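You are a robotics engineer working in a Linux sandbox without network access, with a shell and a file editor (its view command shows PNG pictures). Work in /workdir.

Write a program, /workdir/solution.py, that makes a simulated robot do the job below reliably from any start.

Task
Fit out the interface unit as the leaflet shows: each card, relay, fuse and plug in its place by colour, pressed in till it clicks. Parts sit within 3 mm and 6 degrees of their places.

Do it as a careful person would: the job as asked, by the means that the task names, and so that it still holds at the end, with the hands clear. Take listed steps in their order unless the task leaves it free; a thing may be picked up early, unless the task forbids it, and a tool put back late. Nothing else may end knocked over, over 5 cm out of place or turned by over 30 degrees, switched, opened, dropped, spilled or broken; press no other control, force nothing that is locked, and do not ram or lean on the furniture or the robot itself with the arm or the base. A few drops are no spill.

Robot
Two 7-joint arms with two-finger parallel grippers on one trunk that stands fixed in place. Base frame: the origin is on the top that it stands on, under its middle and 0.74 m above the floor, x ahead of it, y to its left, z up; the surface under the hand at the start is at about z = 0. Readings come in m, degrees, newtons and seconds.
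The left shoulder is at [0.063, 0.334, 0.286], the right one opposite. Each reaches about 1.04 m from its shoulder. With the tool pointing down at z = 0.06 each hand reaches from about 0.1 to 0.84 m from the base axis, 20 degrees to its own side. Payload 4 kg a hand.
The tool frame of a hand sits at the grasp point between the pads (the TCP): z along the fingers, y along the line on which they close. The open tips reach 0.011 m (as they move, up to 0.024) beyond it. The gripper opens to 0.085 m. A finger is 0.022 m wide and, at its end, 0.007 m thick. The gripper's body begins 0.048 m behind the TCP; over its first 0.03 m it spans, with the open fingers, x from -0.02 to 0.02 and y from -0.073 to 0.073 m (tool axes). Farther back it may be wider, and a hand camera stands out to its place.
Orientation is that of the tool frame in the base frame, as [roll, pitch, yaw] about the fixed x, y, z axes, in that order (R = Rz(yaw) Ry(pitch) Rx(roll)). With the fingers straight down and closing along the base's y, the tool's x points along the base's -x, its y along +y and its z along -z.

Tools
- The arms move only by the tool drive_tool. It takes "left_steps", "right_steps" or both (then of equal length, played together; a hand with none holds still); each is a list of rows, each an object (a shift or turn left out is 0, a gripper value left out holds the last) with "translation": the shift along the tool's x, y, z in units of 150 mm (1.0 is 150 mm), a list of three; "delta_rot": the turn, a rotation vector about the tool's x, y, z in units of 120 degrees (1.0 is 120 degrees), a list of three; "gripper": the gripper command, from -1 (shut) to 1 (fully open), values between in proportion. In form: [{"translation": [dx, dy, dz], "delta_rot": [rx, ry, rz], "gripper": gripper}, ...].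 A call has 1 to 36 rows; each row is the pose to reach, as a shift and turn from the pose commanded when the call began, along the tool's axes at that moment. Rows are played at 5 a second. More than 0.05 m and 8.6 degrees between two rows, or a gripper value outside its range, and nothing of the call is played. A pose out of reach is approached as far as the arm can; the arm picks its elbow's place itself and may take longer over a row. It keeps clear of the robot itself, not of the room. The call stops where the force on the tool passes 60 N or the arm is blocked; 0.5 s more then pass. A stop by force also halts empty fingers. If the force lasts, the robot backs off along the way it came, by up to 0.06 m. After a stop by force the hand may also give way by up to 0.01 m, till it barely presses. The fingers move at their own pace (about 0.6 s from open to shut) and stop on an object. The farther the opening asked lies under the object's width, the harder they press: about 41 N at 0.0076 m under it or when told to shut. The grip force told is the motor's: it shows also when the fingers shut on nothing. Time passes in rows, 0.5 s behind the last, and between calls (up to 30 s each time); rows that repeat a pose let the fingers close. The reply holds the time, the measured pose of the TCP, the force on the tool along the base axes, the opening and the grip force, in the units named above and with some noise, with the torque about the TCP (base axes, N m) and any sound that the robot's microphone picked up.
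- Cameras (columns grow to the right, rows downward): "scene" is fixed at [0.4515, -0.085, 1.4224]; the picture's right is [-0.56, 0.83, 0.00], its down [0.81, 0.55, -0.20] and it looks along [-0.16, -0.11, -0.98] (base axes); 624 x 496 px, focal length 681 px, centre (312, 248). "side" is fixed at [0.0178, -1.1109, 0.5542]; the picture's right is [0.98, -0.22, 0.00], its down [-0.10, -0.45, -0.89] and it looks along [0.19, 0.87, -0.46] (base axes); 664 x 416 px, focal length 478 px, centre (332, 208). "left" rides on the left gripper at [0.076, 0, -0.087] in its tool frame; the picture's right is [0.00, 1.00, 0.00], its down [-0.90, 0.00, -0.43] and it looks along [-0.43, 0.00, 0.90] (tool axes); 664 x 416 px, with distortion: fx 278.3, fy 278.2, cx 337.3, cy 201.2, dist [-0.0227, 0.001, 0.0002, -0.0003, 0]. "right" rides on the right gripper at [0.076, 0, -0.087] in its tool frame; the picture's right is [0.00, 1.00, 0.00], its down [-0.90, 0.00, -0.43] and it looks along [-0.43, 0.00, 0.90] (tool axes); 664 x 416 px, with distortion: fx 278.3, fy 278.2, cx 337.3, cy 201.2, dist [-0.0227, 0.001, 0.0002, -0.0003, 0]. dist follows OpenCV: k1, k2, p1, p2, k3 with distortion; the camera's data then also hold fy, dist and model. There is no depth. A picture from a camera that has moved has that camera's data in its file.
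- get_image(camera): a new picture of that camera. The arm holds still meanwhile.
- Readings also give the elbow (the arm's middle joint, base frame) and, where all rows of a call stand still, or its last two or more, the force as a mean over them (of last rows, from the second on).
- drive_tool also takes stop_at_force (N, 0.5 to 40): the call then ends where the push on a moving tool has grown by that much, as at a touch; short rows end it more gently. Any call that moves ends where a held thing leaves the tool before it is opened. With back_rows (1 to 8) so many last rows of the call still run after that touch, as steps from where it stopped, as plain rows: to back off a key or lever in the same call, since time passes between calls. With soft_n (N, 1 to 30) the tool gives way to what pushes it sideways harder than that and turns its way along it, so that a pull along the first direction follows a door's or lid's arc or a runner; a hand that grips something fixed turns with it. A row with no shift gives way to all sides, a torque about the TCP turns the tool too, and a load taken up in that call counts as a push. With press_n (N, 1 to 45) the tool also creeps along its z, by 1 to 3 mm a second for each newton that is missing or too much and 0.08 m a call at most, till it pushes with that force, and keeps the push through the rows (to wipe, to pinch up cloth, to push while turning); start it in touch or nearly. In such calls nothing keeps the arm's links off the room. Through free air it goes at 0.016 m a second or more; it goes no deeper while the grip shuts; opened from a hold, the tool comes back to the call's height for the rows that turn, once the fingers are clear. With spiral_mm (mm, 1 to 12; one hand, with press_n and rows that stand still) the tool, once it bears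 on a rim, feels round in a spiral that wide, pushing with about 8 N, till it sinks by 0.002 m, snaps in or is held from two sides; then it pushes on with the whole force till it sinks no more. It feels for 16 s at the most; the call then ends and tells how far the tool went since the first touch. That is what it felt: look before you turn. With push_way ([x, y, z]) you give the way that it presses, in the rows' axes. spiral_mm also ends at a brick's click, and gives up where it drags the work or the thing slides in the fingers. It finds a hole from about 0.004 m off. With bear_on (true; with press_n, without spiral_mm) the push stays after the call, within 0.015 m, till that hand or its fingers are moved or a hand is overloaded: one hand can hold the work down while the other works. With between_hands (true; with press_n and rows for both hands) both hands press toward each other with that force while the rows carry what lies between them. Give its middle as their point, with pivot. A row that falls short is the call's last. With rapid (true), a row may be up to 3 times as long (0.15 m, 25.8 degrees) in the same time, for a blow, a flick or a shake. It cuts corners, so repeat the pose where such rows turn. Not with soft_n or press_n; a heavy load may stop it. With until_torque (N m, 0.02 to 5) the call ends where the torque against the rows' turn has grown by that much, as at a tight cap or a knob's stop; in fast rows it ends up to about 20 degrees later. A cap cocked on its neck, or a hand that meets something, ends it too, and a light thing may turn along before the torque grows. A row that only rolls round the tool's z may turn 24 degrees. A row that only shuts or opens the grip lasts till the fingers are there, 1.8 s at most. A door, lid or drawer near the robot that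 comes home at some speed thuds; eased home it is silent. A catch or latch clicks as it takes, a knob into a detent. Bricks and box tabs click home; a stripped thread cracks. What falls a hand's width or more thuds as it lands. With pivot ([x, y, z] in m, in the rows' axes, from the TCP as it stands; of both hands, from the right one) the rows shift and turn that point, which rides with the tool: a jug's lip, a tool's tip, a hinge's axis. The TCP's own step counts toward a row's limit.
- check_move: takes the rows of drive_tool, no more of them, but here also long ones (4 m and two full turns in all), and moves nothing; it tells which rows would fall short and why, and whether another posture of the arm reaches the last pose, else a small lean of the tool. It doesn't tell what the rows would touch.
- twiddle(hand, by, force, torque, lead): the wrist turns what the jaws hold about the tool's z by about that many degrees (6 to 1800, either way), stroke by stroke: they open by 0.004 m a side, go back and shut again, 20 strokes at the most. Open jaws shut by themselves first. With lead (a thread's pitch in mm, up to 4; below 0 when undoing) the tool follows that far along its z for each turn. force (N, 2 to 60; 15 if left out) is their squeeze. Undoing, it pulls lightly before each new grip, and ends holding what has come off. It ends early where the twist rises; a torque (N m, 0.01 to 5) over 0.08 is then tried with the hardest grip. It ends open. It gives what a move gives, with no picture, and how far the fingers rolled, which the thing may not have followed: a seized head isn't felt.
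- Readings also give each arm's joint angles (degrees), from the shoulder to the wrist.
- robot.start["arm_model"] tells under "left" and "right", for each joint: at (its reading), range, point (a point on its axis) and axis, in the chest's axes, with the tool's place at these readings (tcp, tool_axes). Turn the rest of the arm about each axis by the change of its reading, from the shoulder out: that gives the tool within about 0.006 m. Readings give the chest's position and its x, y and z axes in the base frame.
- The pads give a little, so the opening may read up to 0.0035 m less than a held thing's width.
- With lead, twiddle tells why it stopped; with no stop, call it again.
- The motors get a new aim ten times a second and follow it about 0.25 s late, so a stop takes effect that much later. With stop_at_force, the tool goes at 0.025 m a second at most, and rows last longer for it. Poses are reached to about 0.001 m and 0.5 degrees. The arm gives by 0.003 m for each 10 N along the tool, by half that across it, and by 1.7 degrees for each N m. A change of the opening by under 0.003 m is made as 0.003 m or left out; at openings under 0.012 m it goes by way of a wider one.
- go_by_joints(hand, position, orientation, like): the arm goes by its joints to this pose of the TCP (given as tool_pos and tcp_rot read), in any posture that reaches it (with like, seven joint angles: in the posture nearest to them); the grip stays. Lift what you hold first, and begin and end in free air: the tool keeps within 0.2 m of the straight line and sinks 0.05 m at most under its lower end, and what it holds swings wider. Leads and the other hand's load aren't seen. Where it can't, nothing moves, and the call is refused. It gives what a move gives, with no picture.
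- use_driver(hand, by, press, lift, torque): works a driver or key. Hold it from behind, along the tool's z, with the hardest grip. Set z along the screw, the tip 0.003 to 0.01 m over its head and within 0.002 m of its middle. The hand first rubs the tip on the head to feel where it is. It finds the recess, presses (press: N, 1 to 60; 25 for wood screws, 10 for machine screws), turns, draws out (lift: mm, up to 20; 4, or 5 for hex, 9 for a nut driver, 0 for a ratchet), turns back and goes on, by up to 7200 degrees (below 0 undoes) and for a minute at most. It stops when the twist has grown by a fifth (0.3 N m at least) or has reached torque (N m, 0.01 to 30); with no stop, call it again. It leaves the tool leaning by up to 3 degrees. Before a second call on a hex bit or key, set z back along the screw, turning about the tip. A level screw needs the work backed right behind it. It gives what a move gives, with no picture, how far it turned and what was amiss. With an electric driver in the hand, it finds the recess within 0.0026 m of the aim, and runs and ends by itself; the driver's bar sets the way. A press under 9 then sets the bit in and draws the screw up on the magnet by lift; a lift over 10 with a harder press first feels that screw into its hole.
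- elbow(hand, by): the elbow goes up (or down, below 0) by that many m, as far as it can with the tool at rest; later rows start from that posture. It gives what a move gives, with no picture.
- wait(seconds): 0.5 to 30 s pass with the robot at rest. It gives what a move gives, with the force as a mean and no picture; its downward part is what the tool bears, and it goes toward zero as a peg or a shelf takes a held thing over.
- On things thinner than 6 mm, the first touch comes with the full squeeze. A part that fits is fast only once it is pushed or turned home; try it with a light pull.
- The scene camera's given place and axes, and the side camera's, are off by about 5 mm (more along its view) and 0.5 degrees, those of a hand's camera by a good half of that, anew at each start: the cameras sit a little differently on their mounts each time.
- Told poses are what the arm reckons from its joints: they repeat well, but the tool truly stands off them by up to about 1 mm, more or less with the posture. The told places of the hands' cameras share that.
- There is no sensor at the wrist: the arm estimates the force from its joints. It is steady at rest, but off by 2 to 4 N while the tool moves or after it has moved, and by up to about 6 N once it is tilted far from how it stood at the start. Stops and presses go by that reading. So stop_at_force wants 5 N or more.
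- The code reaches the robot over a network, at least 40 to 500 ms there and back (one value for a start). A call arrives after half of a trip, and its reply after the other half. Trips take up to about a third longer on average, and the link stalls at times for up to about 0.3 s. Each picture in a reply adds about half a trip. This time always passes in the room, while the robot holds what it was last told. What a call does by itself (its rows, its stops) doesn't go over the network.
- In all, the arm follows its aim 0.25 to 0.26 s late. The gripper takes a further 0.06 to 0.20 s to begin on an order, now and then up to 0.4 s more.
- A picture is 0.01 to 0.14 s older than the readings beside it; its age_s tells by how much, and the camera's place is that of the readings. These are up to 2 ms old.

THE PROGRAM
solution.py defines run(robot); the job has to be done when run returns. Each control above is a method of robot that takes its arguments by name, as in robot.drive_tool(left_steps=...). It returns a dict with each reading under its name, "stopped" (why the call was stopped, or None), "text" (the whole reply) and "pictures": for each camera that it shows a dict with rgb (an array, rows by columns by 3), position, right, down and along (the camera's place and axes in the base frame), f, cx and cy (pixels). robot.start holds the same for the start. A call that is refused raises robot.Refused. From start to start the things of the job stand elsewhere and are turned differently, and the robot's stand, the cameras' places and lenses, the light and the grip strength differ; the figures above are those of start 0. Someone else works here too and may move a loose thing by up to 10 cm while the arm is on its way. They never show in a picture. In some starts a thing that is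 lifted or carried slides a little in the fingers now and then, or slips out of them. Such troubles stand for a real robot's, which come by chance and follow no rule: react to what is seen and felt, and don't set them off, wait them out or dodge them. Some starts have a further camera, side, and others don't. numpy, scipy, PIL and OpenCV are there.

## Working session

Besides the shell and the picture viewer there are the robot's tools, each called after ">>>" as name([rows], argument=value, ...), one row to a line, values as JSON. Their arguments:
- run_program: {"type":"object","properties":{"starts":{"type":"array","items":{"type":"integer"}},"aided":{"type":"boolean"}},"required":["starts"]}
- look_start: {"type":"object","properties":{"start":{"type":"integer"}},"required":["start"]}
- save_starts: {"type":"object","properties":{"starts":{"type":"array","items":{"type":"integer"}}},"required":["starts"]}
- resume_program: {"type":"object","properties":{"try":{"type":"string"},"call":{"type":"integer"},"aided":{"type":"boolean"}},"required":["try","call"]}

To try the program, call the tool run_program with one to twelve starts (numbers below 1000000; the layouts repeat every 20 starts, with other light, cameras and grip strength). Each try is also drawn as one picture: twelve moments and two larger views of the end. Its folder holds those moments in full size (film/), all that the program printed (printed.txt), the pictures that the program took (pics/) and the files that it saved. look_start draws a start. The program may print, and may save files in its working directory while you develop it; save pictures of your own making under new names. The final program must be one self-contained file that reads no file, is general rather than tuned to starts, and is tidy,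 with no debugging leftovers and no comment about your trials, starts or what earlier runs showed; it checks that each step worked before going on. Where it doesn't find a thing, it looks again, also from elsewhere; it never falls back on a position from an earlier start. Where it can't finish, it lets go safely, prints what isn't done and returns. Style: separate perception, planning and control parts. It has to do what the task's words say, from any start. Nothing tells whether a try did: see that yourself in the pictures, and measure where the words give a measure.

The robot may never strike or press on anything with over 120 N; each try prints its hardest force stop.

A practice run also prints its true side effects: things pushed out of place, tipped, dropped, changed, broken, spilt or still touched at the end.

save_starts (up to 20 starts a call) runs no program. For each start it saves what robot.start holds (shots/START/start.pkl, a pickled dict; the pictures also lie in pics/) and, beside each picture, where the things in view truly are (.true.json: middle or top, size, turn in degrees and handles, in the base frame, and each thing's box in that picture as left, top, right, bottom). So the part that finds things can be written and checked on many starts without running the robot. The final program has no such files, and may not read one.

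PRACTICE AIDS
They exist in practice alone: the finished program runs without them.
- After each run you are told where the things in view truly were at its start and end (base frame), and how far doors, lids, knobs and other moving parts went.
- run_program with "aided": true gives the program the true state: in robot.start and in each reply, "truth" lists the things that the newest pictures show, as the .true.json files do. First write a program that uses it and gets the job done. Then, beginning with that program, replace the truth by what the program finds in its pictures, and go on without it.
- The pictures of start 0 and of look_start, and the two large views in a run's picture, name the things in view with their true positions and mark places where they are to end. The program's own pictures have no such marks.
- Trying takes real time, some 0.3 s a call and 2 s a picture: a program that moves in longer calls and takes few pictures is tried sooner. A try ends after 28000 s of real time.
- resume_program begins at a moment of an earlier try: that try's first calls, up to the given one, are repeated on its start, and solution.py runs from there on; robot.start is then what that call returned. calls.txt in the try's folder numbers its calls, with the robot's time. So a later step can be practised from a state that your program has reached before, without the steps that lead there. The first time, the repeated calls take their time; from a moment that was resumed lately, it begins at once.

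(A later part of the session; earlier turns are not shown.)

```bash
cd /workdir; cat dev/src/23_find.py
```

```text
# ======================================================================================================================
# Perception: finding the things of the job
# ======================================================================================================================


@dataclass(eq=False)
class Part:
    kind: Kind
    colour: str
    pose: np.ndarray
    loose: bool = False   # it does not stand in a pocket, slot or socket
    stray: bool = False   # it is loose and has come to rest on or against something else than the bench

    def __str__(self):
        return f"{self.colour} {self.kind.name}"

    @property
    def centre(self):
        return apply(self.pose, self.kind.middle)

    @property
    def bulk(self):
        return self.kind.solids.at(self.pose)


def best_of(fits):
    return max(fits, key=lambda fit: fit.merit)


def locate_unit(view):
    return refit_unit(view, search_widely([view], UNIT, flat_pose(320, 0, -90), (200, 400), 180, 28, blockers=ROBOT_BULK))


def refit_unit(view, pose):
    """Fits the unit with a camera that is not calibrated yet, so that it may seem a little too near, far or tilted."""
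    line = unit(pose[:3, 3] - view.eye)
    return max((fit_upright([view], UNIT, shift(*depth * line) @ pose, 4, 1, 4, 0.5, reaches=(4, 3, 2.5, 2, 1.5))
                for depth in (-7, 0, 7)), key=lambda fit: fit.support)


def relocate_unit(view, pose):
    """Fits the unit near a known pose, after a search around it if the camera is too far off for a fit alone."""
    fit = refit_unit(view, pose)
    if fit.support > 0.55:
        return fit
    return refit_unit(view, search([view], UNIT, swivelled(pose, np.arange(-3, 3.1, 0.5)), 20, 28, 1.5)[0][1])


def locate(views, shape, near, radius, swivel, level, blockers, paint=None):
    """The pose of a large thing that stands on the bench within the radius of a pose; None if it does not show."""
    guess = search_widely(views, shape, near, radius, swivel, level, blockers=blockers, paint=paint)
    fit = fit_upright(views, shape, guess, 4, 1.5, blockers=blockers, paint=paint)
    return fit.pose if fit.support > 0.2 and fit.agreement > 0.5 else None


def read_leaflet(view, leaflet):
    """The colour for each socket, from the drawing of the finished unit; None if it does not show clearly."""
    nudges = np.array(list(itertools.product(np.arange(-6, 6.1, 0.5), np.arange(-6, 6.1, 0.5), [0])))
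    tables = {kind: [] for kind in COLOURS}
    for kind, seat in SOCKETS:
        patch = kind.solids[kind.finishes.index("paint")].surface()[0] * (0.6, 0.9, 0)
        points = apply(leaflet @ PLAN, nudges[:, None] + apply(seat, np.unique(patch, axis=0)) * (PLAN_SCALE, PLAN_SCALE, 0))
        if not view.sees(points[len(nudges) // 2]).all():
            return None
        tables[kind].append([view.sample(likeness(view, colour), view.pixels(points)).mean(1) * (colour != "white")
                             for colour in COLOURS[kind]])
    nudge = sum(np.max(table, axis=1).sum(0) for table in tables.values()).argmax()
    colours = []
    for kind, table in tables.items():
        shares = np.array(table)[..., nudge]
        for row, column in zip(*linear_sum_assignment(-shares)):
            colours.append(COLOURS[kind][column])
            if colours[-1] != "white" and shares[row, column] < max(0.1, shares[row].max()):
                return None
    return colours


def recognise(views, kind, poses, blockers):
    """The part that stands in about one of the poses, in a pocket or slot; None if there is none."""
    fits = [fit_upright(views, kind, pose, 2, 1.5, 0.3, 1.5, paint=COLOURS[kind], blockers=blockers) for pose in poses]
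    fit = best_of(fits)
    shares = {colour: agreement(views, kind, fit.pose, colour, blockers) for colour in COLOURS[kind]}
    colour = max(shares, key=shares.get)
    return Part(kind, colour, fit.pose) if fit.support > 0.3 and shares[colour] > 0.45 else None


def parts_in_holder(views, holder, blockers):
    """The holder's pose, the right way round, and the parts that stand in it."""
    holder = best_of(fit_upright(views, HOLDER, holder @ flip, 3, 1.5, paint="rose", blockers=blockers)
                     for flip in HALF_TURNS).pose
    found = [recognise(views, kind, [holder @ seat], blockers + HOLDER.solids.at(holder)) for kind, seat in POCKETS]
    return holder, [part for part in found if part]


def cards_in_rack(views, rack, slots, blockers):
    """The rack's pose and the cards that stand in it, given the slots that are thought to be filled."""
    rack = fit_upright(views, rack_with_cards(slots), rack, 3, 1.5, paint=COLOURS[CARD], blockers=blockers).pose
    found = []
    for slot in SLOTS:
        around = joined(CARD.solids.at(other) for other in slots if other is not slot) + RACK_BULK
        found.append(recognise(views, CARD, [rack @ slot @ flip for flip in HALF_TURNS], blockers + around.at(rack)))
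    return rack, [card for card in found if card]


def spot_paint(views, finish, spots, blockers, lookalikes):
    """Places in a grid of spots, clearest first, where the views show a patch of the finish that is not accounted for."""
    cover = np.zeros(spots.shape[:2], np.float32)
    for view in views:
        values = unexplained(view, finish, spots, lookalikes)
        values[values > 0] *= view.sees(spots[values > 0], blockers)
        cover = np.maximum(cover, cv2.blur(values, (7, 7)))
    places = []
    while cover.max() > 0.2 and len(places) < 4:
        places.append(spots[np.unravel_index(cover.argmax(), cover.shape)])
        cover[np.linalg.norm((spots - places[-1])[..., :2], axis=-1) < 35] = 0
    return places


def identify_loose(views, kind, colour, place, blockers):
    """Fits of a part that rests on the bench near the place, in each way that its colours allow, best first."""
    poses = np.concatenate([shift(*place[:2]) @ turn("z", np.arange(0, 360, 10)) @ rest for rest in kind.rests])
    cell = max(1.0, kind.height / 50)
    matches = search(views, kind, poses, 22 * cell, 12, cell, blockers, colour)
    guesses = kind.distinct([pose for score, pose in matches if score > 0.6 * matches[0][0]], 8)
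    fits = [fit_upright(views, kind, pose, 2, 5, paint=colour, blockers=blockers) for pose in guesses]
    return sorted(fits, key=lambda fit: -fit.merit)


def identify_stray(views, kind, colour, place, blockers, lookalikes):
    """Fits of a part that has come to rest near the place, on or against anything, best first."""
    centre = paint_centre(views, kind.cue(colour), place, 1.3 * kind.height, blockers, lookalikes)
    guesses = [] if centre is None else search_freely(views, kind, colour, centre, blockers, lookalikes)
    fits = [fit_edges(views, kind, pose, pose @ shift(*kind.heart), (3, 3, 3, 6, 6, 6), paint=colour, blockers=blockers,
                      reaches=(5, 4, 3, 2.5, 2, 1.5)) for pose in guesses]
    return sorted(fits, key=lambda fit: -fit.merit)


def is_clear_cut(kind, fits, support, lead):
    """Whether the best of the fits is well supported, and those that differ from it stay below a share of its merit."""
    return bool(fits) and fits[0].support > support and fits[0].agreement > 0.5 and all(
        fit.merit < lead * fits[0].merit or kind.alike(fit.pose, fits[0].pose) for fit in fits[1:])


def refit_part(view, part, blockers):
    """Fits a part again from close by, where it may be up to a centimetre from where it was thought to be."""
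    level = part.bulk.corners()[..., 2].max() - 4
    guesses = [shift(*nudge) @ part.pose for nudge in ((0, 0), (3, 0), (-3, 0), (0, 3), (0, -3))]
    if part.loose:
        poses = shift(*part.centre) @ turn("z", np.arange(-15, 16, 5)) @ shift(*-part.centre) @ part.pose
        guesses += [pose for _, pose in search([view], part.kind, poses, 10, level, 1, blockers, part.colour)[:2]]
    return best_of(fit_upright([view], part.kind, guess, 2, 2.5, 0.3, 0.3 if part.loose else 1.5, paint=part.colour,
                               blockers=blockers) for guess in guesses)


def is_in_place(view, part, blockers):
    """Whether the view shows a fitted part where it should be."""
    fit = fit_upright([view], part.kind, part.pose, 1.5, 2, 1, 1, paint=part.colour, blockers=blockers)
    distance, angle = difference(fit.pose, part.pose)
    return fit.seen > 0.25 and fit.support > 0.3 and fit.agreement > 0.45 and distance < 3 and angle < 6


def fit_held(view, part, grip):
    """Fits the part between the fingers. It may have slid down, as it hangs now or as it hung when it was lifted.

    Only a slide across the line of sight shows, so of these two ways the one is tried that lies more across it.
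    """
    pose, pads = view.tool @ inverse(grip), view.tool @ shift(z=finger_tip(view.opening) - 10)
    sight = apply(inverse(pose), view.eye) - part.kind.middle
    up = min(pose[2, :3], part.pose[2, :3], key=lambda way: abs(way @ sight))
    slides = np.arange(0, 13, 1.5)
    fits = [fit_edges([view], part.kind, pose @ shift(*-slide * up), pads, (0.3, 0.5, 0.3, 0.2, 0.3, 0.2),
                      paint=part.colour, reaches=(2.5, 2, 1.5)) for slide in slides]
    merits = np.array([fit.merit * fit.agreement for fit in fits]) * np.exp(-slides / 25)
    return fits[merits.argmax() if merits.max() > 1.1 * merits[0] else 0]


# ======================================================================================================================
# Perception: what is known about the bench
# ======================================================================================================================


@dataclass
class Bench:
    unit: np.ndarray = None
    leaflet: np.ndarray = None
    holder: np.ndarray = None
    rack: np.ndarray = None
    parts: list = field(default_factory=list)     # those that wait to be fitted
    fitted: dict = field(default_factory=dict)    # by the number of the socket
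    unexplored: Solids = field(default_factory=lambda: box(4000, 4000, (0, 280)))

    def missing(self):
        """The kinds and colours of the parts that are neither fitted nor known to be somewhere."""
        known = [(part.kind, part.colour) for part in self.parts + list(self.fitted.values())]
        return list(Counter((kind, colour) for kind in COLOURS for colour in COLOURS[kind]) - Counter(known))

    def lacks(self, kind):
        return any(own is kind for own, _ in self.missing())

    def filled_slots(self):
        return [slot for slot in SLOTS if any(difference(self.rack @ slot, part.pose)[0] < 12 for part in self.parts)]

    def in_unit(self, without=None):
        """The unit as it looks, with the parts that are in it."""
        return UNIT.solids.at(self.unit) + joined(part.bulk for part in self.fitted.values() if part is not without)

    def things(self, without=None):
        """All that stands on the bench and may hide something."""
        fixtures = ((UNIT_BULK, self.unit), (LEAFLET_BULK, self.leaflet), (HOLDER.solids, self.holder),
                    (RACK_BULK, self.rack))
        return (ROBOT_BULK + joined(bulk.at(pose) for bulk, pose in fixtures if pose is not None)
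                + joined(part.bulk for part in self.parts + list(self.fitted.values()) if part is not without))

    def obstacles(self, without=None):
        borders = BENCH_BORDERS.at(flat_pose(320, -185, -90) if self.unit is None else self.unit)
        return self.things(without) + BENCH_TOP + borders + self.unexplored

    def lookalikes(self, colours):
        """The known things that show any of the colours."""
        parts = [part.bulk for part in self.parts + list(self.fitted.values())
                 if set(colours) & {*part.kind.cue(part.colour), "blue" if part.kind is CARD else None}]
        backplane = BACKPLANE.at(self.unit) if "green" in colours else Solids()
        return (joined(parts) + backplane + LEAFLET_BULK[:1].at(self.leaflet) + ROBOT_BULK).grown(3)

    def spots(self, cell, level=0.0):
        """A level grid over the bench top."""
        xs, ys = np.meshgrid(*(np.arange(*span, cell) for span in BENCH_AREA))
        return apply(self.unit, np.stack([xs, ys, np.full(xs.shape, level)], axis=-1))

    def ledges(self, cell, level):
        """A grid over the bench top and over all that stands on it, the given level above either."""
        spots, things = self.spots(cell, 140.0), self.things() + BENCH_TOP
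        drops = np.array([things.entries(row, -UP[None]).min(0) for row in spots])
        return spots - (np.clip(drops, 0, 140) - level)[..., None] * UP
```

```bash
cd /workdir; cat dev/src/30_kin.py dev/src/32_look.py dev/src/33_grip.py
```

```text
# ======================================================================================================================
# Planning: arm postures and routes
# ======================================================================================================================

ELBOW_SWINGS = np.array([0, -15, 15, -30, 30, -45, 45, -60, 60])
PARKED = np.array([0.0, -5, 0, 45, 0, 45, 0])


def parked_like(posture):
    """The folded posture that leaves the two rolling joints of the wrist as they are."""
    return np.where([0, 0, 0, 0, 1, 0, 1], posture, PARKED)


def zyz_angles(rotations, flip):
    """Angles of turns about z, y and z that make up the rotations; flip (1 or -1) is the sign of the middle one."""
    first = np.arctan2(flip * rotations[..., 1, 2], flip * rotations[..., 0, 2])
    middle = flip * np.arccos(np.clip(rotations[..., 2, 2], -1, 1))
    last = np.arctan2(flip * rotations[..., 2, 1], -flip * rotations[..., 2, 0])
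    return np.degrees(np.stack([first, middle, last], axis=-1))


class Kinematics:
    """One arm: three joints at the shoulder, one at the elbow and three at the wrist."""

    def __init__(self, model, chest):
        self.limits = np.array(model["range"], float)
        self.axes, self.points = np.zeros((7, 3)), np.zeros((7, 3))
        moved = np.eye(4)
        for i, reading in enumerate(model["at"]):
            back = inverse(moved) @ chest
            self.axes[i] = unit(back[:3, :3] @ model["axis"][i])
            self.points[i] = apply(back, 1000 * np.array(model["point"][i]))
            moved = moved @ self.joint_motion(i, np.array([reading]))[0]
        tool_axes = Rotation.from_matrix(np.array(model["tool_axes"]).T).as_matrix()
        self.home = inverse(moved) @ chest @ pose_of(tool_axes, 1000 * np.array(model["tcp"]))
        self.signs = np.sign(self.axes.sum(1))
        heights = np.r_[self.points[[1, 3, 5], 2], self.home[2, 3]]
        self.shoulder = np.r_[self.points[0, :2], heights[0]]
        self.upper, self.fore, self.hand = np.diff(heights)
        self.links = joined(box(0, 0, span, radius).at(shift(*self.points[joint]))
                            for joint, span, radius in ((1, (170, self.upper), 60), (3, (0, self.fore), 56)))

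    def joint_motion(self, joint, angles):
        rotations = Rotation.from_rotvec(np.outer(angles, self.axes[joint]), degrees=True).as_matrix()
        return pose_of(rotations, self.points[joint] - rotations @ self.points[joint])

    def forward(self, postures):
        """The tool's poses and the poses of the two long links, for rows of joint angles."""
        postures = np.atleast_2d(postures)
        chain = list(itertools.accumulate((self.joint_motion(i, postures[:, i]) for i in range(7)), np.matmul))
        return chain[6] @ self.home, np.stack([chain[2], chain[4]], axis=1) @ self.links.poses

    def tool(self, posture):
        return self.forward(posture)[0][0]

    def postures(self, tools):
        """Joint angles (tools x options x 7) for the elbow swings and both wrist bends, and how strained each is."""
        span = tools[:, None, :3, 3] - self.hand * tools[:, None, :3, 2] - self.shoulder
        distance, ahead = np.linalg.norm(span, axis=-1, keepdims=True), unit(span)
        along = np.clip((distance ** 2 + self.upper ** 2 - self.fore ** 2) / (2 * distance), -self.upper, self.upper)
        aside = unit(np.cross(UP, ahead))
        swing = np.radians(ELBOW_SWINGS)[:, None]
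        outward = np.cross(ahead, aside) * np.cos(swing) + aside * np.sin(swing)
        upper = (ahead * along + outward * np.sqrt(self.upper ** 2 - along ** 2)) / self.upper
        hinge = np.cross(outward, ahead)
        bend = np.degrees(np.arccos(np.clip((upper * unit(span - self.upper * upper)).sum(-1), -1, 1)))
        frames = np.stack([np.cross(hinge, upper), hinge, upper], axis=-1)
        forward, backward = zyz_angles(frames, 1), zyz_angles(frames, -1)
        shoulder = np.where(np.abs(forward[..., 2:]) <= 90, forward, backward)
        forearm = frames @ turn("y", bend)[..., :3, :3]
        wrist = np.swapaxes(forearm, -1, -2) @ tools[:, None, :3, :3] @ self.home[:3, :3].T
        angles = np.concatenate([np.concatenate([shoulder, bend[..., None], zyz_angles(wrist, flip)], axis=-1)
                                 for flip in (1, -1)], axis=1) * self.signs
        room = np.minimum(angles - self.limits[:, 0], self.limits[:, 1] - angles) - (10, 4, 10, 2, 10, 4, 8)
        room[..., 3] = np.minimum(room[..., 3], angles[..., 3] - 22)
        strain = (np.exp(-np.maximum(room, 0) / 6).sum(-1) + np.tile(np.abs(ELBOW_SWINGS), 2) / 90
                  + np.abs(angles[..., 4]) / 180)
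        return angles, np.where(room.min(-1) > 0, strain, np.inf)

    def best_postures(self, tools, rise, obstacles):
        """For each pose the easiest posture at the top of a straight rise from it, and its cost (inf if none)."""
        low, strain = self.postures(tools)
        high, strain_high = self.postures(raised(tools, rise))
        costs = np.maximum(strain, strain_high)
        costs[np.abs(high - low)[..., 3:].max(-1) > 70] = np.inf
        for postures in (low, high) if rise else (low,):
            left = np.isfinite(costs)
            gaps = obstacles.gaps(self.forward(postures[left])[1], self.links, 50) if left.any() else 0
            costs[left] += np.where(gaps > 10, (50 - gaps) / 60, np.inf)
        best, rows = costs.argmin(1), np.arange(len(tools))
        return high[rows, best], costs[rows, best]

    def reaching(self, posture, goal):
        """The posture near the given one that brings the tool to the goal, leaning where it has to."""
        weights = np.array([1, 1, 1, 0.7, 0.7, 0.7])
        for _ in range(8):
            tools = self.forward(posture + np.r_[np.zeros((1, 7)), np.eye(7)])[0]
            errors = np.array([twist_of(inverse(goal) @ tool) for tool in tools]) * weights
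            slopes = errors[1:] - errors[0]
            step = np.linalg.solve(slopes @ slopes.T + 0.3 * np.eye(7), -slopes @ errors[0])
            posture = np.clip(posture + np.clip(step, -15, 15), self.limits[:, 0] + 3, self.limits[:, 1] - 1)
        return posture

    def bulk(self, posture, opening):
        tools, links = self.forward(posture)
        return Solids(links[0], self.links.half, self.links.radius) + hand_bulk(opening).at(tools[0])


def waypoints(kinematics, start, goal):
    """Ever more postures by way of which an arm may get from one to the other, and how much room it is to keep."""

    def displaced(offsets, postures=(start, goal, (start + goal) / 2)):
        return [kinematics.reaching(posture, shift(*offset) @ kinematics.tool(posture))
                for offset in offsets for posture in postures]

    nodes = [start, goal] + [np.r_[posture[0], parked_like(posture)[1:]] for posture in (start, goal)]
    nodes += displaced([(0, 0, z) for z in (50, 110, 200)])
    yield nodes, 1.0
    nodes += displaced([(x, y, z) for x, y in ((90, 0), (-70, 0), (30, 90), (30, -90)) for z in (90, 220)])
    nodes += displaced([(0, 0, 350)])
    yield nodes, 1.0
    nodes += displaced([(x, y, 15) for x in (-40, 0, 40) for y in (-40, 0, 40)], (start, goal))
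    yield nodes, 0.5


def plan_route(kinematics, start, goal, load, obstacles):
    """Low postures between which the joints can move evenly while the arm and its load keep clear, or None."""

    def gaps(postures):
        tools, links = kinematics.forward(postures)
        return np.minimum(obstacles.gaps(tools[:, None] @ load.poses, load, 25),
                          obstacles.gaps(links, kinematics.links, 25))

    end_gaps = gaps([start, goal])
    end_points = kinematics.forward([start, goal])[0][:, :3, 3]

    def is_clear(a, b, room):
        postures = np.linspace(a, b, int(np.abs(a - b).max() / 2) + 3)
        away = np.linalg.norm(kinematics.forward(postures)[0][:, None, :3, 3] - end_points, axis=-1)
        return (gaps(postures) >= np.minimum(18 * room, (end_gaps - 1.5 + 0.15 * room ** 2 * away).min(1))).all()

    for nodes, room in waypoints(kinematics, start, goal):
        climbs = np.maximum(kinematics.forward(nodes)[0][:, 2, 3] - end_points[:, 2].max(), 0)
        queue, reached = [(0.0, 0.0, (0,))], set()
        while queue:
            _, length, path = heapq.heappop(queue)
            last = path[-1]
            if last in reached or (len(path) > 1 and not is_clear(nodes[path[-2]], nodes[last], room)):
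                continue
            if last == 1:
                return [nodes[i] for i in path[1:]]
            reached.add(last)
            for i in set(range(len(nodes))) - reached:
                total = length + np.linalg.norm(nodes[i] - nodes[last]) + 10 + 0.2 * climbs[i]
                heapq.heappush(queue, (total + np.linalg.norm(nodes[i] - goal), total, path + (i,)))
    return None


def route_height(kinematics, route):
    """How high the tool gets on a route."""
    return kinematics.forward(np.linspace(route[:-1], route[1:], 10).reshape(-1, 7))[0][:, 2, 3].max()


# ======================================================================================================================
# Planning: where to look from
# ======================================================================================================================

VIEW_DIRECTIONS = [(0, 0)] + [(azimuth, slant) for slant in (14, 28, 42) for azimuth in range(0, 360, 45)]
VIEW_POSES = np.array([turn("z", azimuth) @ turn("y", slant) @ turn("z", roll - azimuth) @ turn("x", 180)
                       for azimuth, slant in VIEW_DIRECTIONS for roll in range(0, 360, 30)])


def patch(centre, width, length=None):
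    """A level grid of points around a place."""
    steps = np.linspace(-0.5, 0.5, 5)
    return centre + np.array([(a * width, b * (length or width), 0) for a in steps for b in steps])


def plan_views(arm, points, distance, obstacles, blockers, earlier=(), line=-UP, aslant=False):
    """Postures, best first, in which the camera sees the points unlike the earlier views do.

    It looks about along the given line, or else aslant to it and from a side from which it has not looked before.
    """
    cameras = shift(*points.mean(0)) @ VIEW_POSES @ shift(z=-distance) @ turn("x", -8)
    tools = cameras @ inverse(CAMERA_MOUNT)
    postures, costs = arm.kinematics.best_postures(tools, 0, obstacles)
    bulk = hand_bulk(FULL_OPENING)
    costs[obstacles.gaps(tools[:, None] @ bulk.poses, bulk) < 22] = np.inf
    costs += np.abs(postures - arm.posture).max(1) / 90
    slants = angles_to(VIEW_POSES[:, :3, 2], line)
    if aslant:
        costs += np.abs(slants - 33) / 7
        costs += sum(6 * ramp(angles_to(VIEW_POSES[:, :3, 2], points.mean(0) - view.eye), 50, 10) for view in earlier)
    else:
        costs += slants / 22
    own = fingers(FULL_OPENING) + finger_links(FULL_OPENING)
    for i in np.flatnonzero(np.isfinite(costs)):
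        seen = (arm.camera.frames(arm.camera.pixels(apply(inverse(cameras[i]), points)), 15)
                & ~(own.grown(5).at(tools[i]) + blockers).hide(cameras[i, :3, 3], points))
        costs[i] += 12 * (1 - seen.mean())
        costs[i] += sum(5 * ramp(difference(cameras[i], view.pose)[1], 100, 20) for view in earlier if not aslant)
    return [(costs[i], postures[i], tools[i]) for i in np.argsort(costs)[:6] if np.isfinite(costs[i])]


# ======================================================================================================================
# Planning: grips, and transfers of a part from one place to another
# ======================================================================================================================

GRIP_PLAY = 10.0     # how much wider than a part the fingers are as they come down around it
LEAST_GAP = 2.0      # between the fingers and anything that they must not touch
MOST_TILT = 58.0     # of the tool from the vertical


@dataclass(eq=False)
class Grip:
    pose: np.ndarray   # of the tool in the part's frame
    axis: int          # of the part, along which the fingers close
    width: float
    cost: float


@dataclass(eq=False)
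class Transfer:
    """A way to take a part to a target pose, with the postures above both ends."""
    part: Part
    arm: "Arm"
    grip: Grip
    target: np.ndarray
    above_source: np.ndarray
    above_target: np.ndarray
    cost: float
    staged: bool = False   # the target is a free place on the bench


@lru_cache(maxsize=None)
def grip_table(kind, axis):
    """Tool poses (angles x offsets) that close along an axis of the part, and how much of it the pads then cover."""
    hold = kind.holds[axis]
    middle = hold.poses[0] @ pose_of(np.roll(np.eye(3), axis - 1, axis=0))
    half = np.roll(hold.half[0], 1 - axis)
    tip = finger_tip(2 * half[1])
    offsets = [(x, 0, depth - tip) for x in range(-14, 15, 2) for depth in np.arange(-4, 16, 1.0)]
    poses = turn("y", np.arange(0, 360, 5))[:, None] @ pose_of(position=offsets)
    section = np.array([(x, 0, z, 1) for x in np.linspace(-0.95, 0.95, 20) * half[0]
                        for z in np.linspace(-0.95, 0.95, 20) * half[2]])
    shares = []
    for row in poses:
        x, _, z, _ = np.moveaxis(inverse(row) @ section.T, -2, 0)
        shares.append(((np.abs(x) < PAD_WIDTH / 2) & (z < tip) & (z > tip - PAD_LENGTH)).mean(-1))
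    return middle @ poses, 4 * half[0] * half[2] * np.array(shares)


def tilts(tools):
    return angles_to(tools[..., :3, 2], -UP)


def way_out(pose, axis):
    """The steepest way along which open fingers can leave a part that they flank along one of its axes."""
    return unit(UP - pose[2, axis] * pose[:3, axis])


def fitting_grips(part, ends, least_area=40):
    """Grips whose fingers keep clear at all the ends, each of which is a pose of the part with the obstacles there."""
    kind, grips = part.kind, []
    for axis, hold in kind.holds.items():
        slope = max(abs(pose[2, axis]) for pose, _ in ends)
        if slope > 0.8 or (axis == kind.spare_axis and not part.loose):
            continue
        width = 2 * hold.half[0, axis]
        poses, areas = grip_table(kind, axis)
        leans = np.array([tilts(pose @ poses) for pose, _ in ends])
        costs = 1.5 * np.log(400 / np.clip(areas, 1, 400)) + 0.5 * ((leans / 45) ** 2).sum(0) + areas / 4000
        costs[(areas < least_area) | (leans > MOST_TILT).any(0)] = np.inf
        jaws = fingers(width + GRIP_PLAY, width) + finger_links(width + GRIP_PLAY).grown(1.5)
        flanges = kind.solids[kind.solids.half[:, axis] > width / 2 + 3]
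        for pose, obstacles in ends:
            around = obstacles.near(apply(pose, kind.middle), 190) + flanges.at(pose)
            for away in (0, 15, 35) if abs(pose[2, axis]) > 0.1 else (0,):
                left = np.isfinite(costs)
                tools = shift(*away * way_out(pose, axis)) @ pose @ poses[left]
                gaps = around.gaps(tools[:, None] @ jaws.poses, jaws, 5)
                costs[left] += np.where(gaps < LEAST_GAP, np.inf, 0 if away else 0.12 * (5 - gaps))
        for row, offset in enumerate(costs.argmin(1)):
            if np.isfinite(costs[row, offset]):
                grips += [Grip(poses[row, offset] @ flip, axis, width, costs[row, offset] + slope) for flip in HALF_TURNS]
    return grips


def reach_costs(arm, grips, poses, lift, obstacles):
    """For a part in each of the poses and each of the grips: the posture above it, and its cost (inf if none)."""
    tools = (poses[:, None] @ np.array([grip.pose for grip in grips])).reshape(-1, 4, 4)
    postures, costs = arm.kinematics.best_postures(tools, lift, obstacles)
    for height in (0, lift / 2, lift):
        left = np.isfinite(costs)
        gaps = obstacles.gaps(raised(tools[left, None], height) @ HAND_BODY.poses, HAND_BODY, 20)
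        costs[left] += np.where(gaps < 6, np.inf, (20 - gaps) / 25)
    return postures.reshape(len(poses), len(grips), 7), costs.reshape(len(poses), len(grips))


def transfers(part, arm, grips, targets, obstacles, most=None):
    """The ways in which an arm can take a part to any of the targets, with the given grips or the best few of them."""
    if not grips or not len(targets):
        return []
    (starts,), (costs,) = reach_costs(arm, grips, part.pose[None], part.kind.lift, obstacles)
    costs = costs + [grip.cost for grip in grips]
    chosen = [i for i in np.argsort(costs)[:most] if np.isfinite(costs[i])]
    if not chosen:
        return []
    ends, end_costs = reach_costs(arm, [grips[i] for i in chosen], np.array(targets), part.kind.lift, obstacles)
    totals = costs[chosen] + end_costs + np.abs(ends - starts[chosen]).max(-1) / 250
    return [Transfer(part, arm, grips[chosen[j]], targets[i], starts[chosen[j]], ends[i, j], totals[i, j])
            for i, j in zip(*np.nonzero(np.isfinite(totals)))]


def free_places(bench, part, count=14):
    """Places on the bench, spread out and as near the part as may be, with room for it and the fingers."""
    spots = bench.spots(20)[5:-5, 5:-5].reshape(-1, 3)
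    room = box(0, 0, (0, 40))
    gaps = bench.things(part).gaps(pose_of(position=spots)[:, None] @ room.poses, room, 150)
    costs = np.linalg.norm(spots - part.centre, axis=1) / 4 - np.minimum(gaps, 110)
    costs[(gaps < 0.7 * part.kind.height + 35) | (spots[:, 0] < 130)] = np.inf
    places = []
    while len(places) < count and np.isfinite(costs.min()):
        places.append(spots[costs.argmin()])
        costs[np.linalg.norm(spots - places[-1], axis=1) < 75] = np.inf
    return places


def layouts(places, rest, step):
    """Poses of a part that rests in one way on each of the places, turned in steps of so many degrees."""
    return [shift(*place) @ turn("z", yaw) @ rest for place in places for yaw in range(0, 360, step)]


def plan_direct(part, seat, bench, workspaces):
    """Transfers straight into the socket. The workspaces give the obstacles for each arm."""
    plans = []
    for target in seat @ part.kind.turns:
        grips = fitting_grips(part, [(part.pose, bench.obstacles(part)), (target, bench.obstacles(part))])
        for arm, obstacles in workspaces.items():
            plans += transfers(part, arm, grips, [target], obstacles)
    return plans


def plan_staged(part, seat, bench, workspaces, rests):
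    """Transfers that lay the part on a free place, turned so that it can be taken into the socket from there."""
    places, plans = free_places(bench, part), []
    for rest in rests:
        stages, onward = layouts(places, rest, 30), {}
        grips = fitting_grips(part, [(part.pose, bench.obstacles(part)), (rest, BENCH_TOP)], least_area=12)
        for target in seat @ part.kind.turns if grips else []:
            onward_grips = fitting_grips(part, [(target, bench.obstacles(part)), (rest, BENCH_TOP)])
            for arm, obstacles in workspaces.items():
                for way in transfers(replace(part, pose=target), arm, onward_grips, stages, obstacles, most=4):
                    onward[id(way.target)] = min(way.cost, onward.get(id(way.target), np.inf))
        good = sorted((stage for stage in stages if id(stage) in onward), key=lambda stage: onward[id(stage)])[:40]
        for arm, obstacles in workspaces.items():
            plans += [replace(way, cost=onward[id(way.target)] + 0.4 * way.cost + 1, staged=True)
                      for way in transfers(part, arm, grips, good, obstacles, most=8)]
    return plans


def plan_clearing(part, bench, workspaces):
    """Transfers that get the part out of a tight spot and onto a free place elsewhere, whichever side comes to rest."""
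    places, plans = [place for place in free_places(bench, part, 8) if np.linalg.norm(place - part.centre) > 70], []
    for rest in part.kind.lyings + part.kind.perches:
        grips = fitting_grips(part, [(part.pose, bench.obstacles(part)), (rest, BENCH_TOP)], least_area=12)
        for arm, obstacles in workspaces.items():
            plans += transfers(part, arm, grips, layouts(places, rest, 60), obstacles, most=4)
    return [replace(plan, cost=0.4 * plan.cost + 10, staged=True) for plan in plans]


def plan_transfers(part, seat, bench, workspaces):
    """Sets of transfers for a part, the more direct ones first, each with the cost up to which it is good enough."""
    yield plan_direct(part, seat, bench, workspaces), 7.5
    yield plan_staged(part, seat, bench, workspaces, part.kind.lyings), 12
    yield plan_staged(part, seat, bench, workspaces, part.kind.perches), np.inf
    yield plan_clearing(part, bench, workspaces), np.inf


def route_cost(transfer, crew):
    """More the higher the part has to be carried; inf if the arm cannot get to it, or on with it to its target."""
    part, arm, grip = transfer.part, transfer.arm, transfer.grip
    start, goal, kinematics = transfer.above_source, transfer.above_target, arm.kinematics
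    laden = hand_bulk(grip.width) + part.kind.solids.at(inverse(grip.pose))
    route = plan_route(kinematics, start, goal, laden, crew.workspace(arm, part))
    if not route or not plan_route(kinematics, arm.posture, start, hand_bulk(grip.width + GRIP_PLAY), crew.workspace(arm)):
        return np.inf
    climb = route_height(kinematics, [start] + route) - kinematics.forward([start, goal])[0][:, 2, 3].max()
    return max(climb - 70, 0) / 120


def choose_transfer(parts, seat, crew, failed):
    """The best transfer of one of the parts toward the seat, unlike those that failed; None if there is none."""

    def rating(plan):
        repeats = sum(old.arm is plan.arm and difference(old.grip.pose, plan.grip.pose)[1] < 12 for old in failed)
        return plan.cost + 0.7 * plan.arm.is_parked + 1.2 * repeats + 2.5 * (plan.part.stray and not plan.staged)

    best, least = None, np.inf
    for sets in zip(*(plan_transfers(part, seat, crew.bench, {arm: crew.workspace(arm, part) for arm in crew.arms})
                      for part in parts)):
        tried = Counter()
        for plan in sorted((plan for plans, _ in sets for plan in plans), key=rating):
            if rating(plan) < least and tried[plan.arm, plan.grip] < 2 and tried.total() < 10:
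                tried[plan.arm, plan.grip] += 1
                cost = rating(plan) + route_cost(plan, crew)
                if cost < least:
                    best, least = plan, cost
        if least < sets[0][1]:
            break
    return best
```

```bash
cd /workdir; cat dev/src/40_arm.py dev/src/41_crew.py
```

```text
# ======================================================================================================================
# Control: one arm
# ======================================================================================================================

TOUCH = 9.0         # N, at which a descent stops
LIGHT_PUSH = 18.0   # N, which a part bears on the rim of its socket without turning in the fingers
PUSH = 36.0
FIRM_PUSH = 45.0


class Setback(Exception):
    """A step did not work out; the bench has to be looked at again before the next attempt."""


@dataclass
class Load:
    part: Part          # with the pose from which it was taken
    grip: np.ndarray    # the tool's pose in the part's frame, as last seen
    width: float


def row_of(step):
    return {"translation": (step[:3] / 150).tolist(), "delta_rot": (step[3:] / 120).tolist()}


class Arm:
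    """One arm with its hand and camera, driven in this program's units."""

    def __init__(self, robot, side):
        self.robot, self.side = robot, side
        start = robot.start
        chest = pose_of(np.array(start["chest axes"], float).T, 1000 * np.array(start["chest position"]))
        self.kinematics = Kinematics(start["arm_model"][side], chest)
        self.camera = Camera.of(start["pictures"][side])
        self.read(start)
        self.load = None     # what the fingers hold
        self.unit = None     # the unit's pose as this arm and its camera make it out

    def read(self, reply):
        rotation = Rotation.from_euler("xyz", reply[f"{self.side}_tcp_rot"], degrees=True).as_matrix()
        self.pose = pose_of(rotation, 1000 * np.array(reply[f"{self.side}_tool_pos"]))
        self.posture = np.array(reply[f"{self.side}_joint angles"], float)
        self.opening = 1000 * reply[f"{self.side}_grip_width"]
        self.force = np.array(reply[f"{self.side}_wrist_force"], float)
        return reply

    @property
    def parking(self):
        return parked_like(self.posture)

    @property
    def is_parked(self):
        return np.abs(self.posture - self.parking)[[1, 3, 5]].max() < 8

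    def stands_as_in(self, posture):
        """Whether the tool and the links are where the posture puts them; joints that are in line may differ."""
        tools, links = self.kinematics.forward([self.posture, posture])
        return max(difference(*tools)) < 4 and np.abs(links[0] - links[1])[:, :3, 3].max() < 30

    def drive(self, rows, **options):
        try:
            return self.read(self.robot.drive_tool(**{f"{self.side}_steps": rows}, **options))
        except self.robot.Refused as refusal:
            raise Setback(f"a move of the {self.side} arm was refused: {refusal}") from refusal

    def view_of(self, picture):
        return View(self.camera, picture["rgb"], camera_pose(picture), self.pose, self.opening)

    def picture(self):
        return self.view_of(self.robot.get_image(camera=self.side)["pictures"][self.side])

    def swing(self, posture):
        """Moves the joints evenly to a posture. Tells whether the arm kept to the postures that were meant."""
        legs = int(np.abs(posture - self.posture)[:6].max() / 50) + 1
        for step in np.linspace(self.posture, posture, legs + 1)[1:]:
            pose = self.kinematics.tool(step)
            angles = Rotation.from_matrix(pose[:3, :3]).as_euler("xyz", degrees=True)
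            try:
                self.check_way(self.read(self.robot.go_by_joints(hand=self.side, position=(pose[:3, 3] / 1000).tolist(),
                                                                 orientation=angles.tolist(), like=step.tolist())))
            except self.robot.Refused:
                self.trace(step)
            if np.abs(self.posture - step).max() > 25:
                return False
        return True

    def trace(self, posture):
        """Leads the tool along the curve that it would take if the joints moved evenly to the posture."""
        count = int(np.abs(posture - self.posture) @ (2, 2, 2, 2, 1, 1, 1) / 5) + 2
        curve = self.kinematics.forward(np.linspace(self.posture, posture, count))[0]
        for first in range(0, count - 1, 36):
            steps = inverse(curve[first]) @ curve[first + 1:first + 37]
            self.check_way(self.drive([row_of(twist_of(step)) for step in steps]))

    def check_way(self, reply):
        self.check_load()
        if reply["stopped"]:
            raise Setback(f"the {self.side} arm was stopped on its way: {reply['stopped']}")

    def move(self, pose, stride=20.0, **options):
        """Moves the tool along a straight line. Tells whether it arrived."""
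        step = twist_of(inverse(self.pose) @ pose)
        count = min(int(max(np.linalg.norm(step[:3]) / stride, np.linalg.norm(step[3:]) / 4)) + 1, 36)
        reply = self.drive([row_of(step * (i + 1) / count) for i in range(count)], **options)
        distance, angle = difference(self.pose, pose)
        return not reply["stopped"] and distance < 2.5 and angle < 1.5

    def descend(self, pose):
        """Moves gently, up to a touch that is felt twice. Tells whether it arrived."""
        return any(self.move(pose, 5, stop_at_force=TOUCH) for _ in range(2))

    def rise(self, height):
        """Moves straight up, in two goes where a push has left the commanded pose lower than the tool."""
        goal = raised(self.pose, height)
        if not self.move(goal, 12):
            self.move(goal, 12)

    def press(self, force, **options):
        """Pushes straight down with that force. Tells whether something clicked."""
        reply = self.drive([{}] * 10, press_n=force, push_way=(-self.pose[2, :3]).tolist(), **options)
        return "snap" in reply.get("heard", "")

    def press_home(self, rim):
        """Presses the load in till it clicks, feeling around for the opening while the tool is not below that level."""
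        if self.press(LIGHT_PUSH):
            return True
        for force, reach in ((PUSH, 3), (PUSH, 3), (FIRM_PUSH, 5)):
            if self.pose[2, 3] > rim - 2 and self.press(force, spiral_mm=reach):
                return True
            if self.pose[2, 3] < rim - 1.5 and self.press(force):
                return True
        return False

    def check_load(self):
        if self.load and self.opening < self.load.width - 4:
            part, self.load = self.load.part, None
            raise Setback(f"the {part} has slipped out of the fingers")

    def open_to(self, opening):
        if abs(opening - self.opening) > 1.5:
            self.drive([{"gripper": float(np.clip(2 * opening / FULL_OPENING - 1, -1, 1))}])

    def hand(self):
        """The hand and what it holds, in the tool's frame."""
        held = self.load.part.kind.solids.at(inverse(self.load.grip)) if self.load else Solids()
        return hand_bulk(self.opening) + held


# ======================================================================================================================
# Control: moving about and handling parts
# ======================================================================================================================


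class Crew:
    """Both arms, of which one works while the other is parked, and what they know about the bench."""

    def __init__(self, robot):
        self.arms = self.left, self.right = Arm(robot, "left"), Arm(robot, "right")
        self.bench = Bench()

    def other(self, arm):
        return self.right if arm is self.left else self.left

    def workspace(self, arm, without=None):
        """The obstacles for an arm once the other one is parked."""
        other = self.other(arm)
        return self.bench.obstacles(without) + other.kinematics.bulk(other.parking, FULL_OPENING)

    def go(self, arm, posture):
        """Takes an arm to a posture by a clear route. Tells whether there was one."""
        other = self.other(arm)
        obstacles = self.bench.obstacles() + other.kinematics.bulk(other.posture, other.opening)
        for _ in range(3):
            route = plan_route(arm.kinematics, arm.posture, posture, arm.hand(), obstacles)
            if route is None:
                return False
            if all(arm.swing(step) for step in route) or arm.stands_as_in(posture):
                return True
        return False

    def park(self, arm):
        return arm.is_parked or self.go(arm, arm.parking)

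    def travel(self, arm, posture, tool):
        self.park(self.other(arm))
        return self.go(arm, arm.kinematics.reaching(posture, tool))

    def look(self, points, distance, arms=None, **wishes):
        """Takes a picture of the points from about that distance."""
        options = [(cost + arm.is_parked, arm, posture, tool) for arm in arms or self.arms for cost, posture, tool
                   in plan_views(arm, points, distance, self.workspace(arm), self.bench.things(), **wishes)]
        for _, arm, posture, tool in sorted(options, key=lambda option: option[0]):
            if self.travel(arm, posture, tool):
                arm.open_to(FULL_OPENING)
                return arm.picture()
        raise Setback("no camera can get to look at a place")

    def take(self, transfer):
        """Looks at the part once more from above its place, grips it and lifts it."""
        part, arm, grip, lift = transfer.part, transfer.arm, transfer.grip, transfer.part.kind.lift
        arm.open_to(grip.width + GRIP_PLAY)
        if not self.travel(arm, transfer.above_source, raised(part.pose @ grip.pose, lift)):
            raise Setback(f"there is no clear route to the {part}")
        fit = refit_part(arm.picture(), part, self.bench.things(part))
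        if fit.support < 0.3 or fit.support + fit.agreement < 0.75:
            raise Setback(f"the {part} is not where it was")
        part.pose = fit.pose
        goal = part.pose @ grip.pose
        ready = shift(*35 * way_out(part.pose, grip.axis)) @ goal
        arm.move(ready)
        if not arm.descend(goal):
            arm.move(ready)
            arm.rise(lift - 35)
            raise Setback(f"the fingers met something on their way down to the {part}")
        arm.open_to(0)
        if abs(arm.opening - grip.width) > 3.5:
            arm.open_to(grip.width + GRIP_PLAY)
            arm.move(ready)
            arm.rise(lift - 35)
            raise Setback(f"the fingers did not close properly on the {part}")
        self.bench.parts.remove(part)
        arm.load = Load(part, grip.pose, grip.width)
        arm.rise(lift)
        arm.check_load()

    def carry(self, transfer):
        """Carries the load to above its target."""
        arm, part = transfer.arm, transfer.arm.load.part
        if not self.travel(arm, transfer.above_target, raised(transfer.target @ arm.load.grip, part.kind.lift)):
            raise Setback(f"there is no clear route for the {part}")

    def measure_grip(self, arm):
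        """Sees how the load sits in the fingers now. Returns the picture."""
        arm.check_load()
        view = arm.picture()
        fit = fit_held(view, arm.load.part, arm.load.grip)
        if fit.support < 0.15 or fit.agreement < 0.25:
            raise Setback(f"the {arm.load.part} does not show in the fingers as it should")
        arm.load.grip = inverse(fit.pose) @ view.tool
        return view

    def release(self, arm, **state):
        """Lets go of the load and lifts the hand off it. Returns the part, with what is new in its state."""
        part, width, arm.load = arm.load.part, arm.load.width, None
        arm.open_to(width + GRIP_PLAY - 2)
        arm.rise(min(part.kind.lift, 70))
        return replace(part, **state)

    def lay_down(self, transfer):
        arm = transfer.arm
        self.carry(transfer)
        goal = transfer.target @ arm.load.grip
        arm.move(raised(goal, 30))
        arm.descend(raised(goal, -0.5))
        self.bench.parts.append(self.release(arm, pose=transfer.target, loose=True, stray=False))

    def insert(self, transfer):
        """Pushes the load into its socket till it clicks, and lets go. Returns the fitted part."""
        arm, part = transfer.arm, transfer.arm.load.part
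        self.carry(transfer)
        view = self.measure_grip(arm)
        place = inverse(self.bench.unit) @ transfer.target
        goal = self.sight_unit(arm, view, place) @ place @ arm.load.grip
        arm.move(raised(goal, part.kind.entry + 18))
        if arm.descend(raised(goal, part.kind.entry + 3)):
            arm.descend(raised(goal, part.kind.foot + 2))
        if not arm.press_home(goal[2, 3] + part.kind.foot):
            arm.rise(raised(goal, part.kind.lift)[2, 3] - arm.pose[2, 3])
            raise Setback(f"the {part} does not click into its socket")
        return self.release(arm, pose=transfer.target, loose=False, stray=False)

    def sight_unit(self, arm, view, place):
        """The unit's pose as the arm makes it out in its present posture, to be exact around a place on it."""
        blockers = joined(part.bulk for part in self.bench.fitted.values())
        blockers += arm.load.part.kind.solids.at(view.tool @ inverse(arm.load.grip)).grown(2)
        fit = fit_edges([view], UNIT, arm.unit, arm.unit @ place, (0.4, 0.4, 0.2, 0, 0, 0.1), blockers=blockers,
                        reaches=(3, 2, 1.5))
        return fit.pose if fit.support > 0.35 else arm.unit

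    def unload(self):
        """Returns whatever is held to where it was taken from, or else sets it down on what is below it."""
        for arm in self.arms:
            if arm.load:
                part, goal = arm.load.part, arm.load.part.pose @ arm.load.grip
                postures, costs = arm.kinematics.best_postures(goal[None], part.kind.lift, self.workspace(arm))
                if not (np.isfinite(costs[0]) and self.travel(arm, postures[0], raised(goal, part.kind.lift))):
                    goal = raised(arm.pose, -arm.pose[2, 3])
                if not arm.descend(goal) and not part.loose:
                    arm.press(12, spiral_mm=3)
                self.bench.parts.append(self.release(arm))
```

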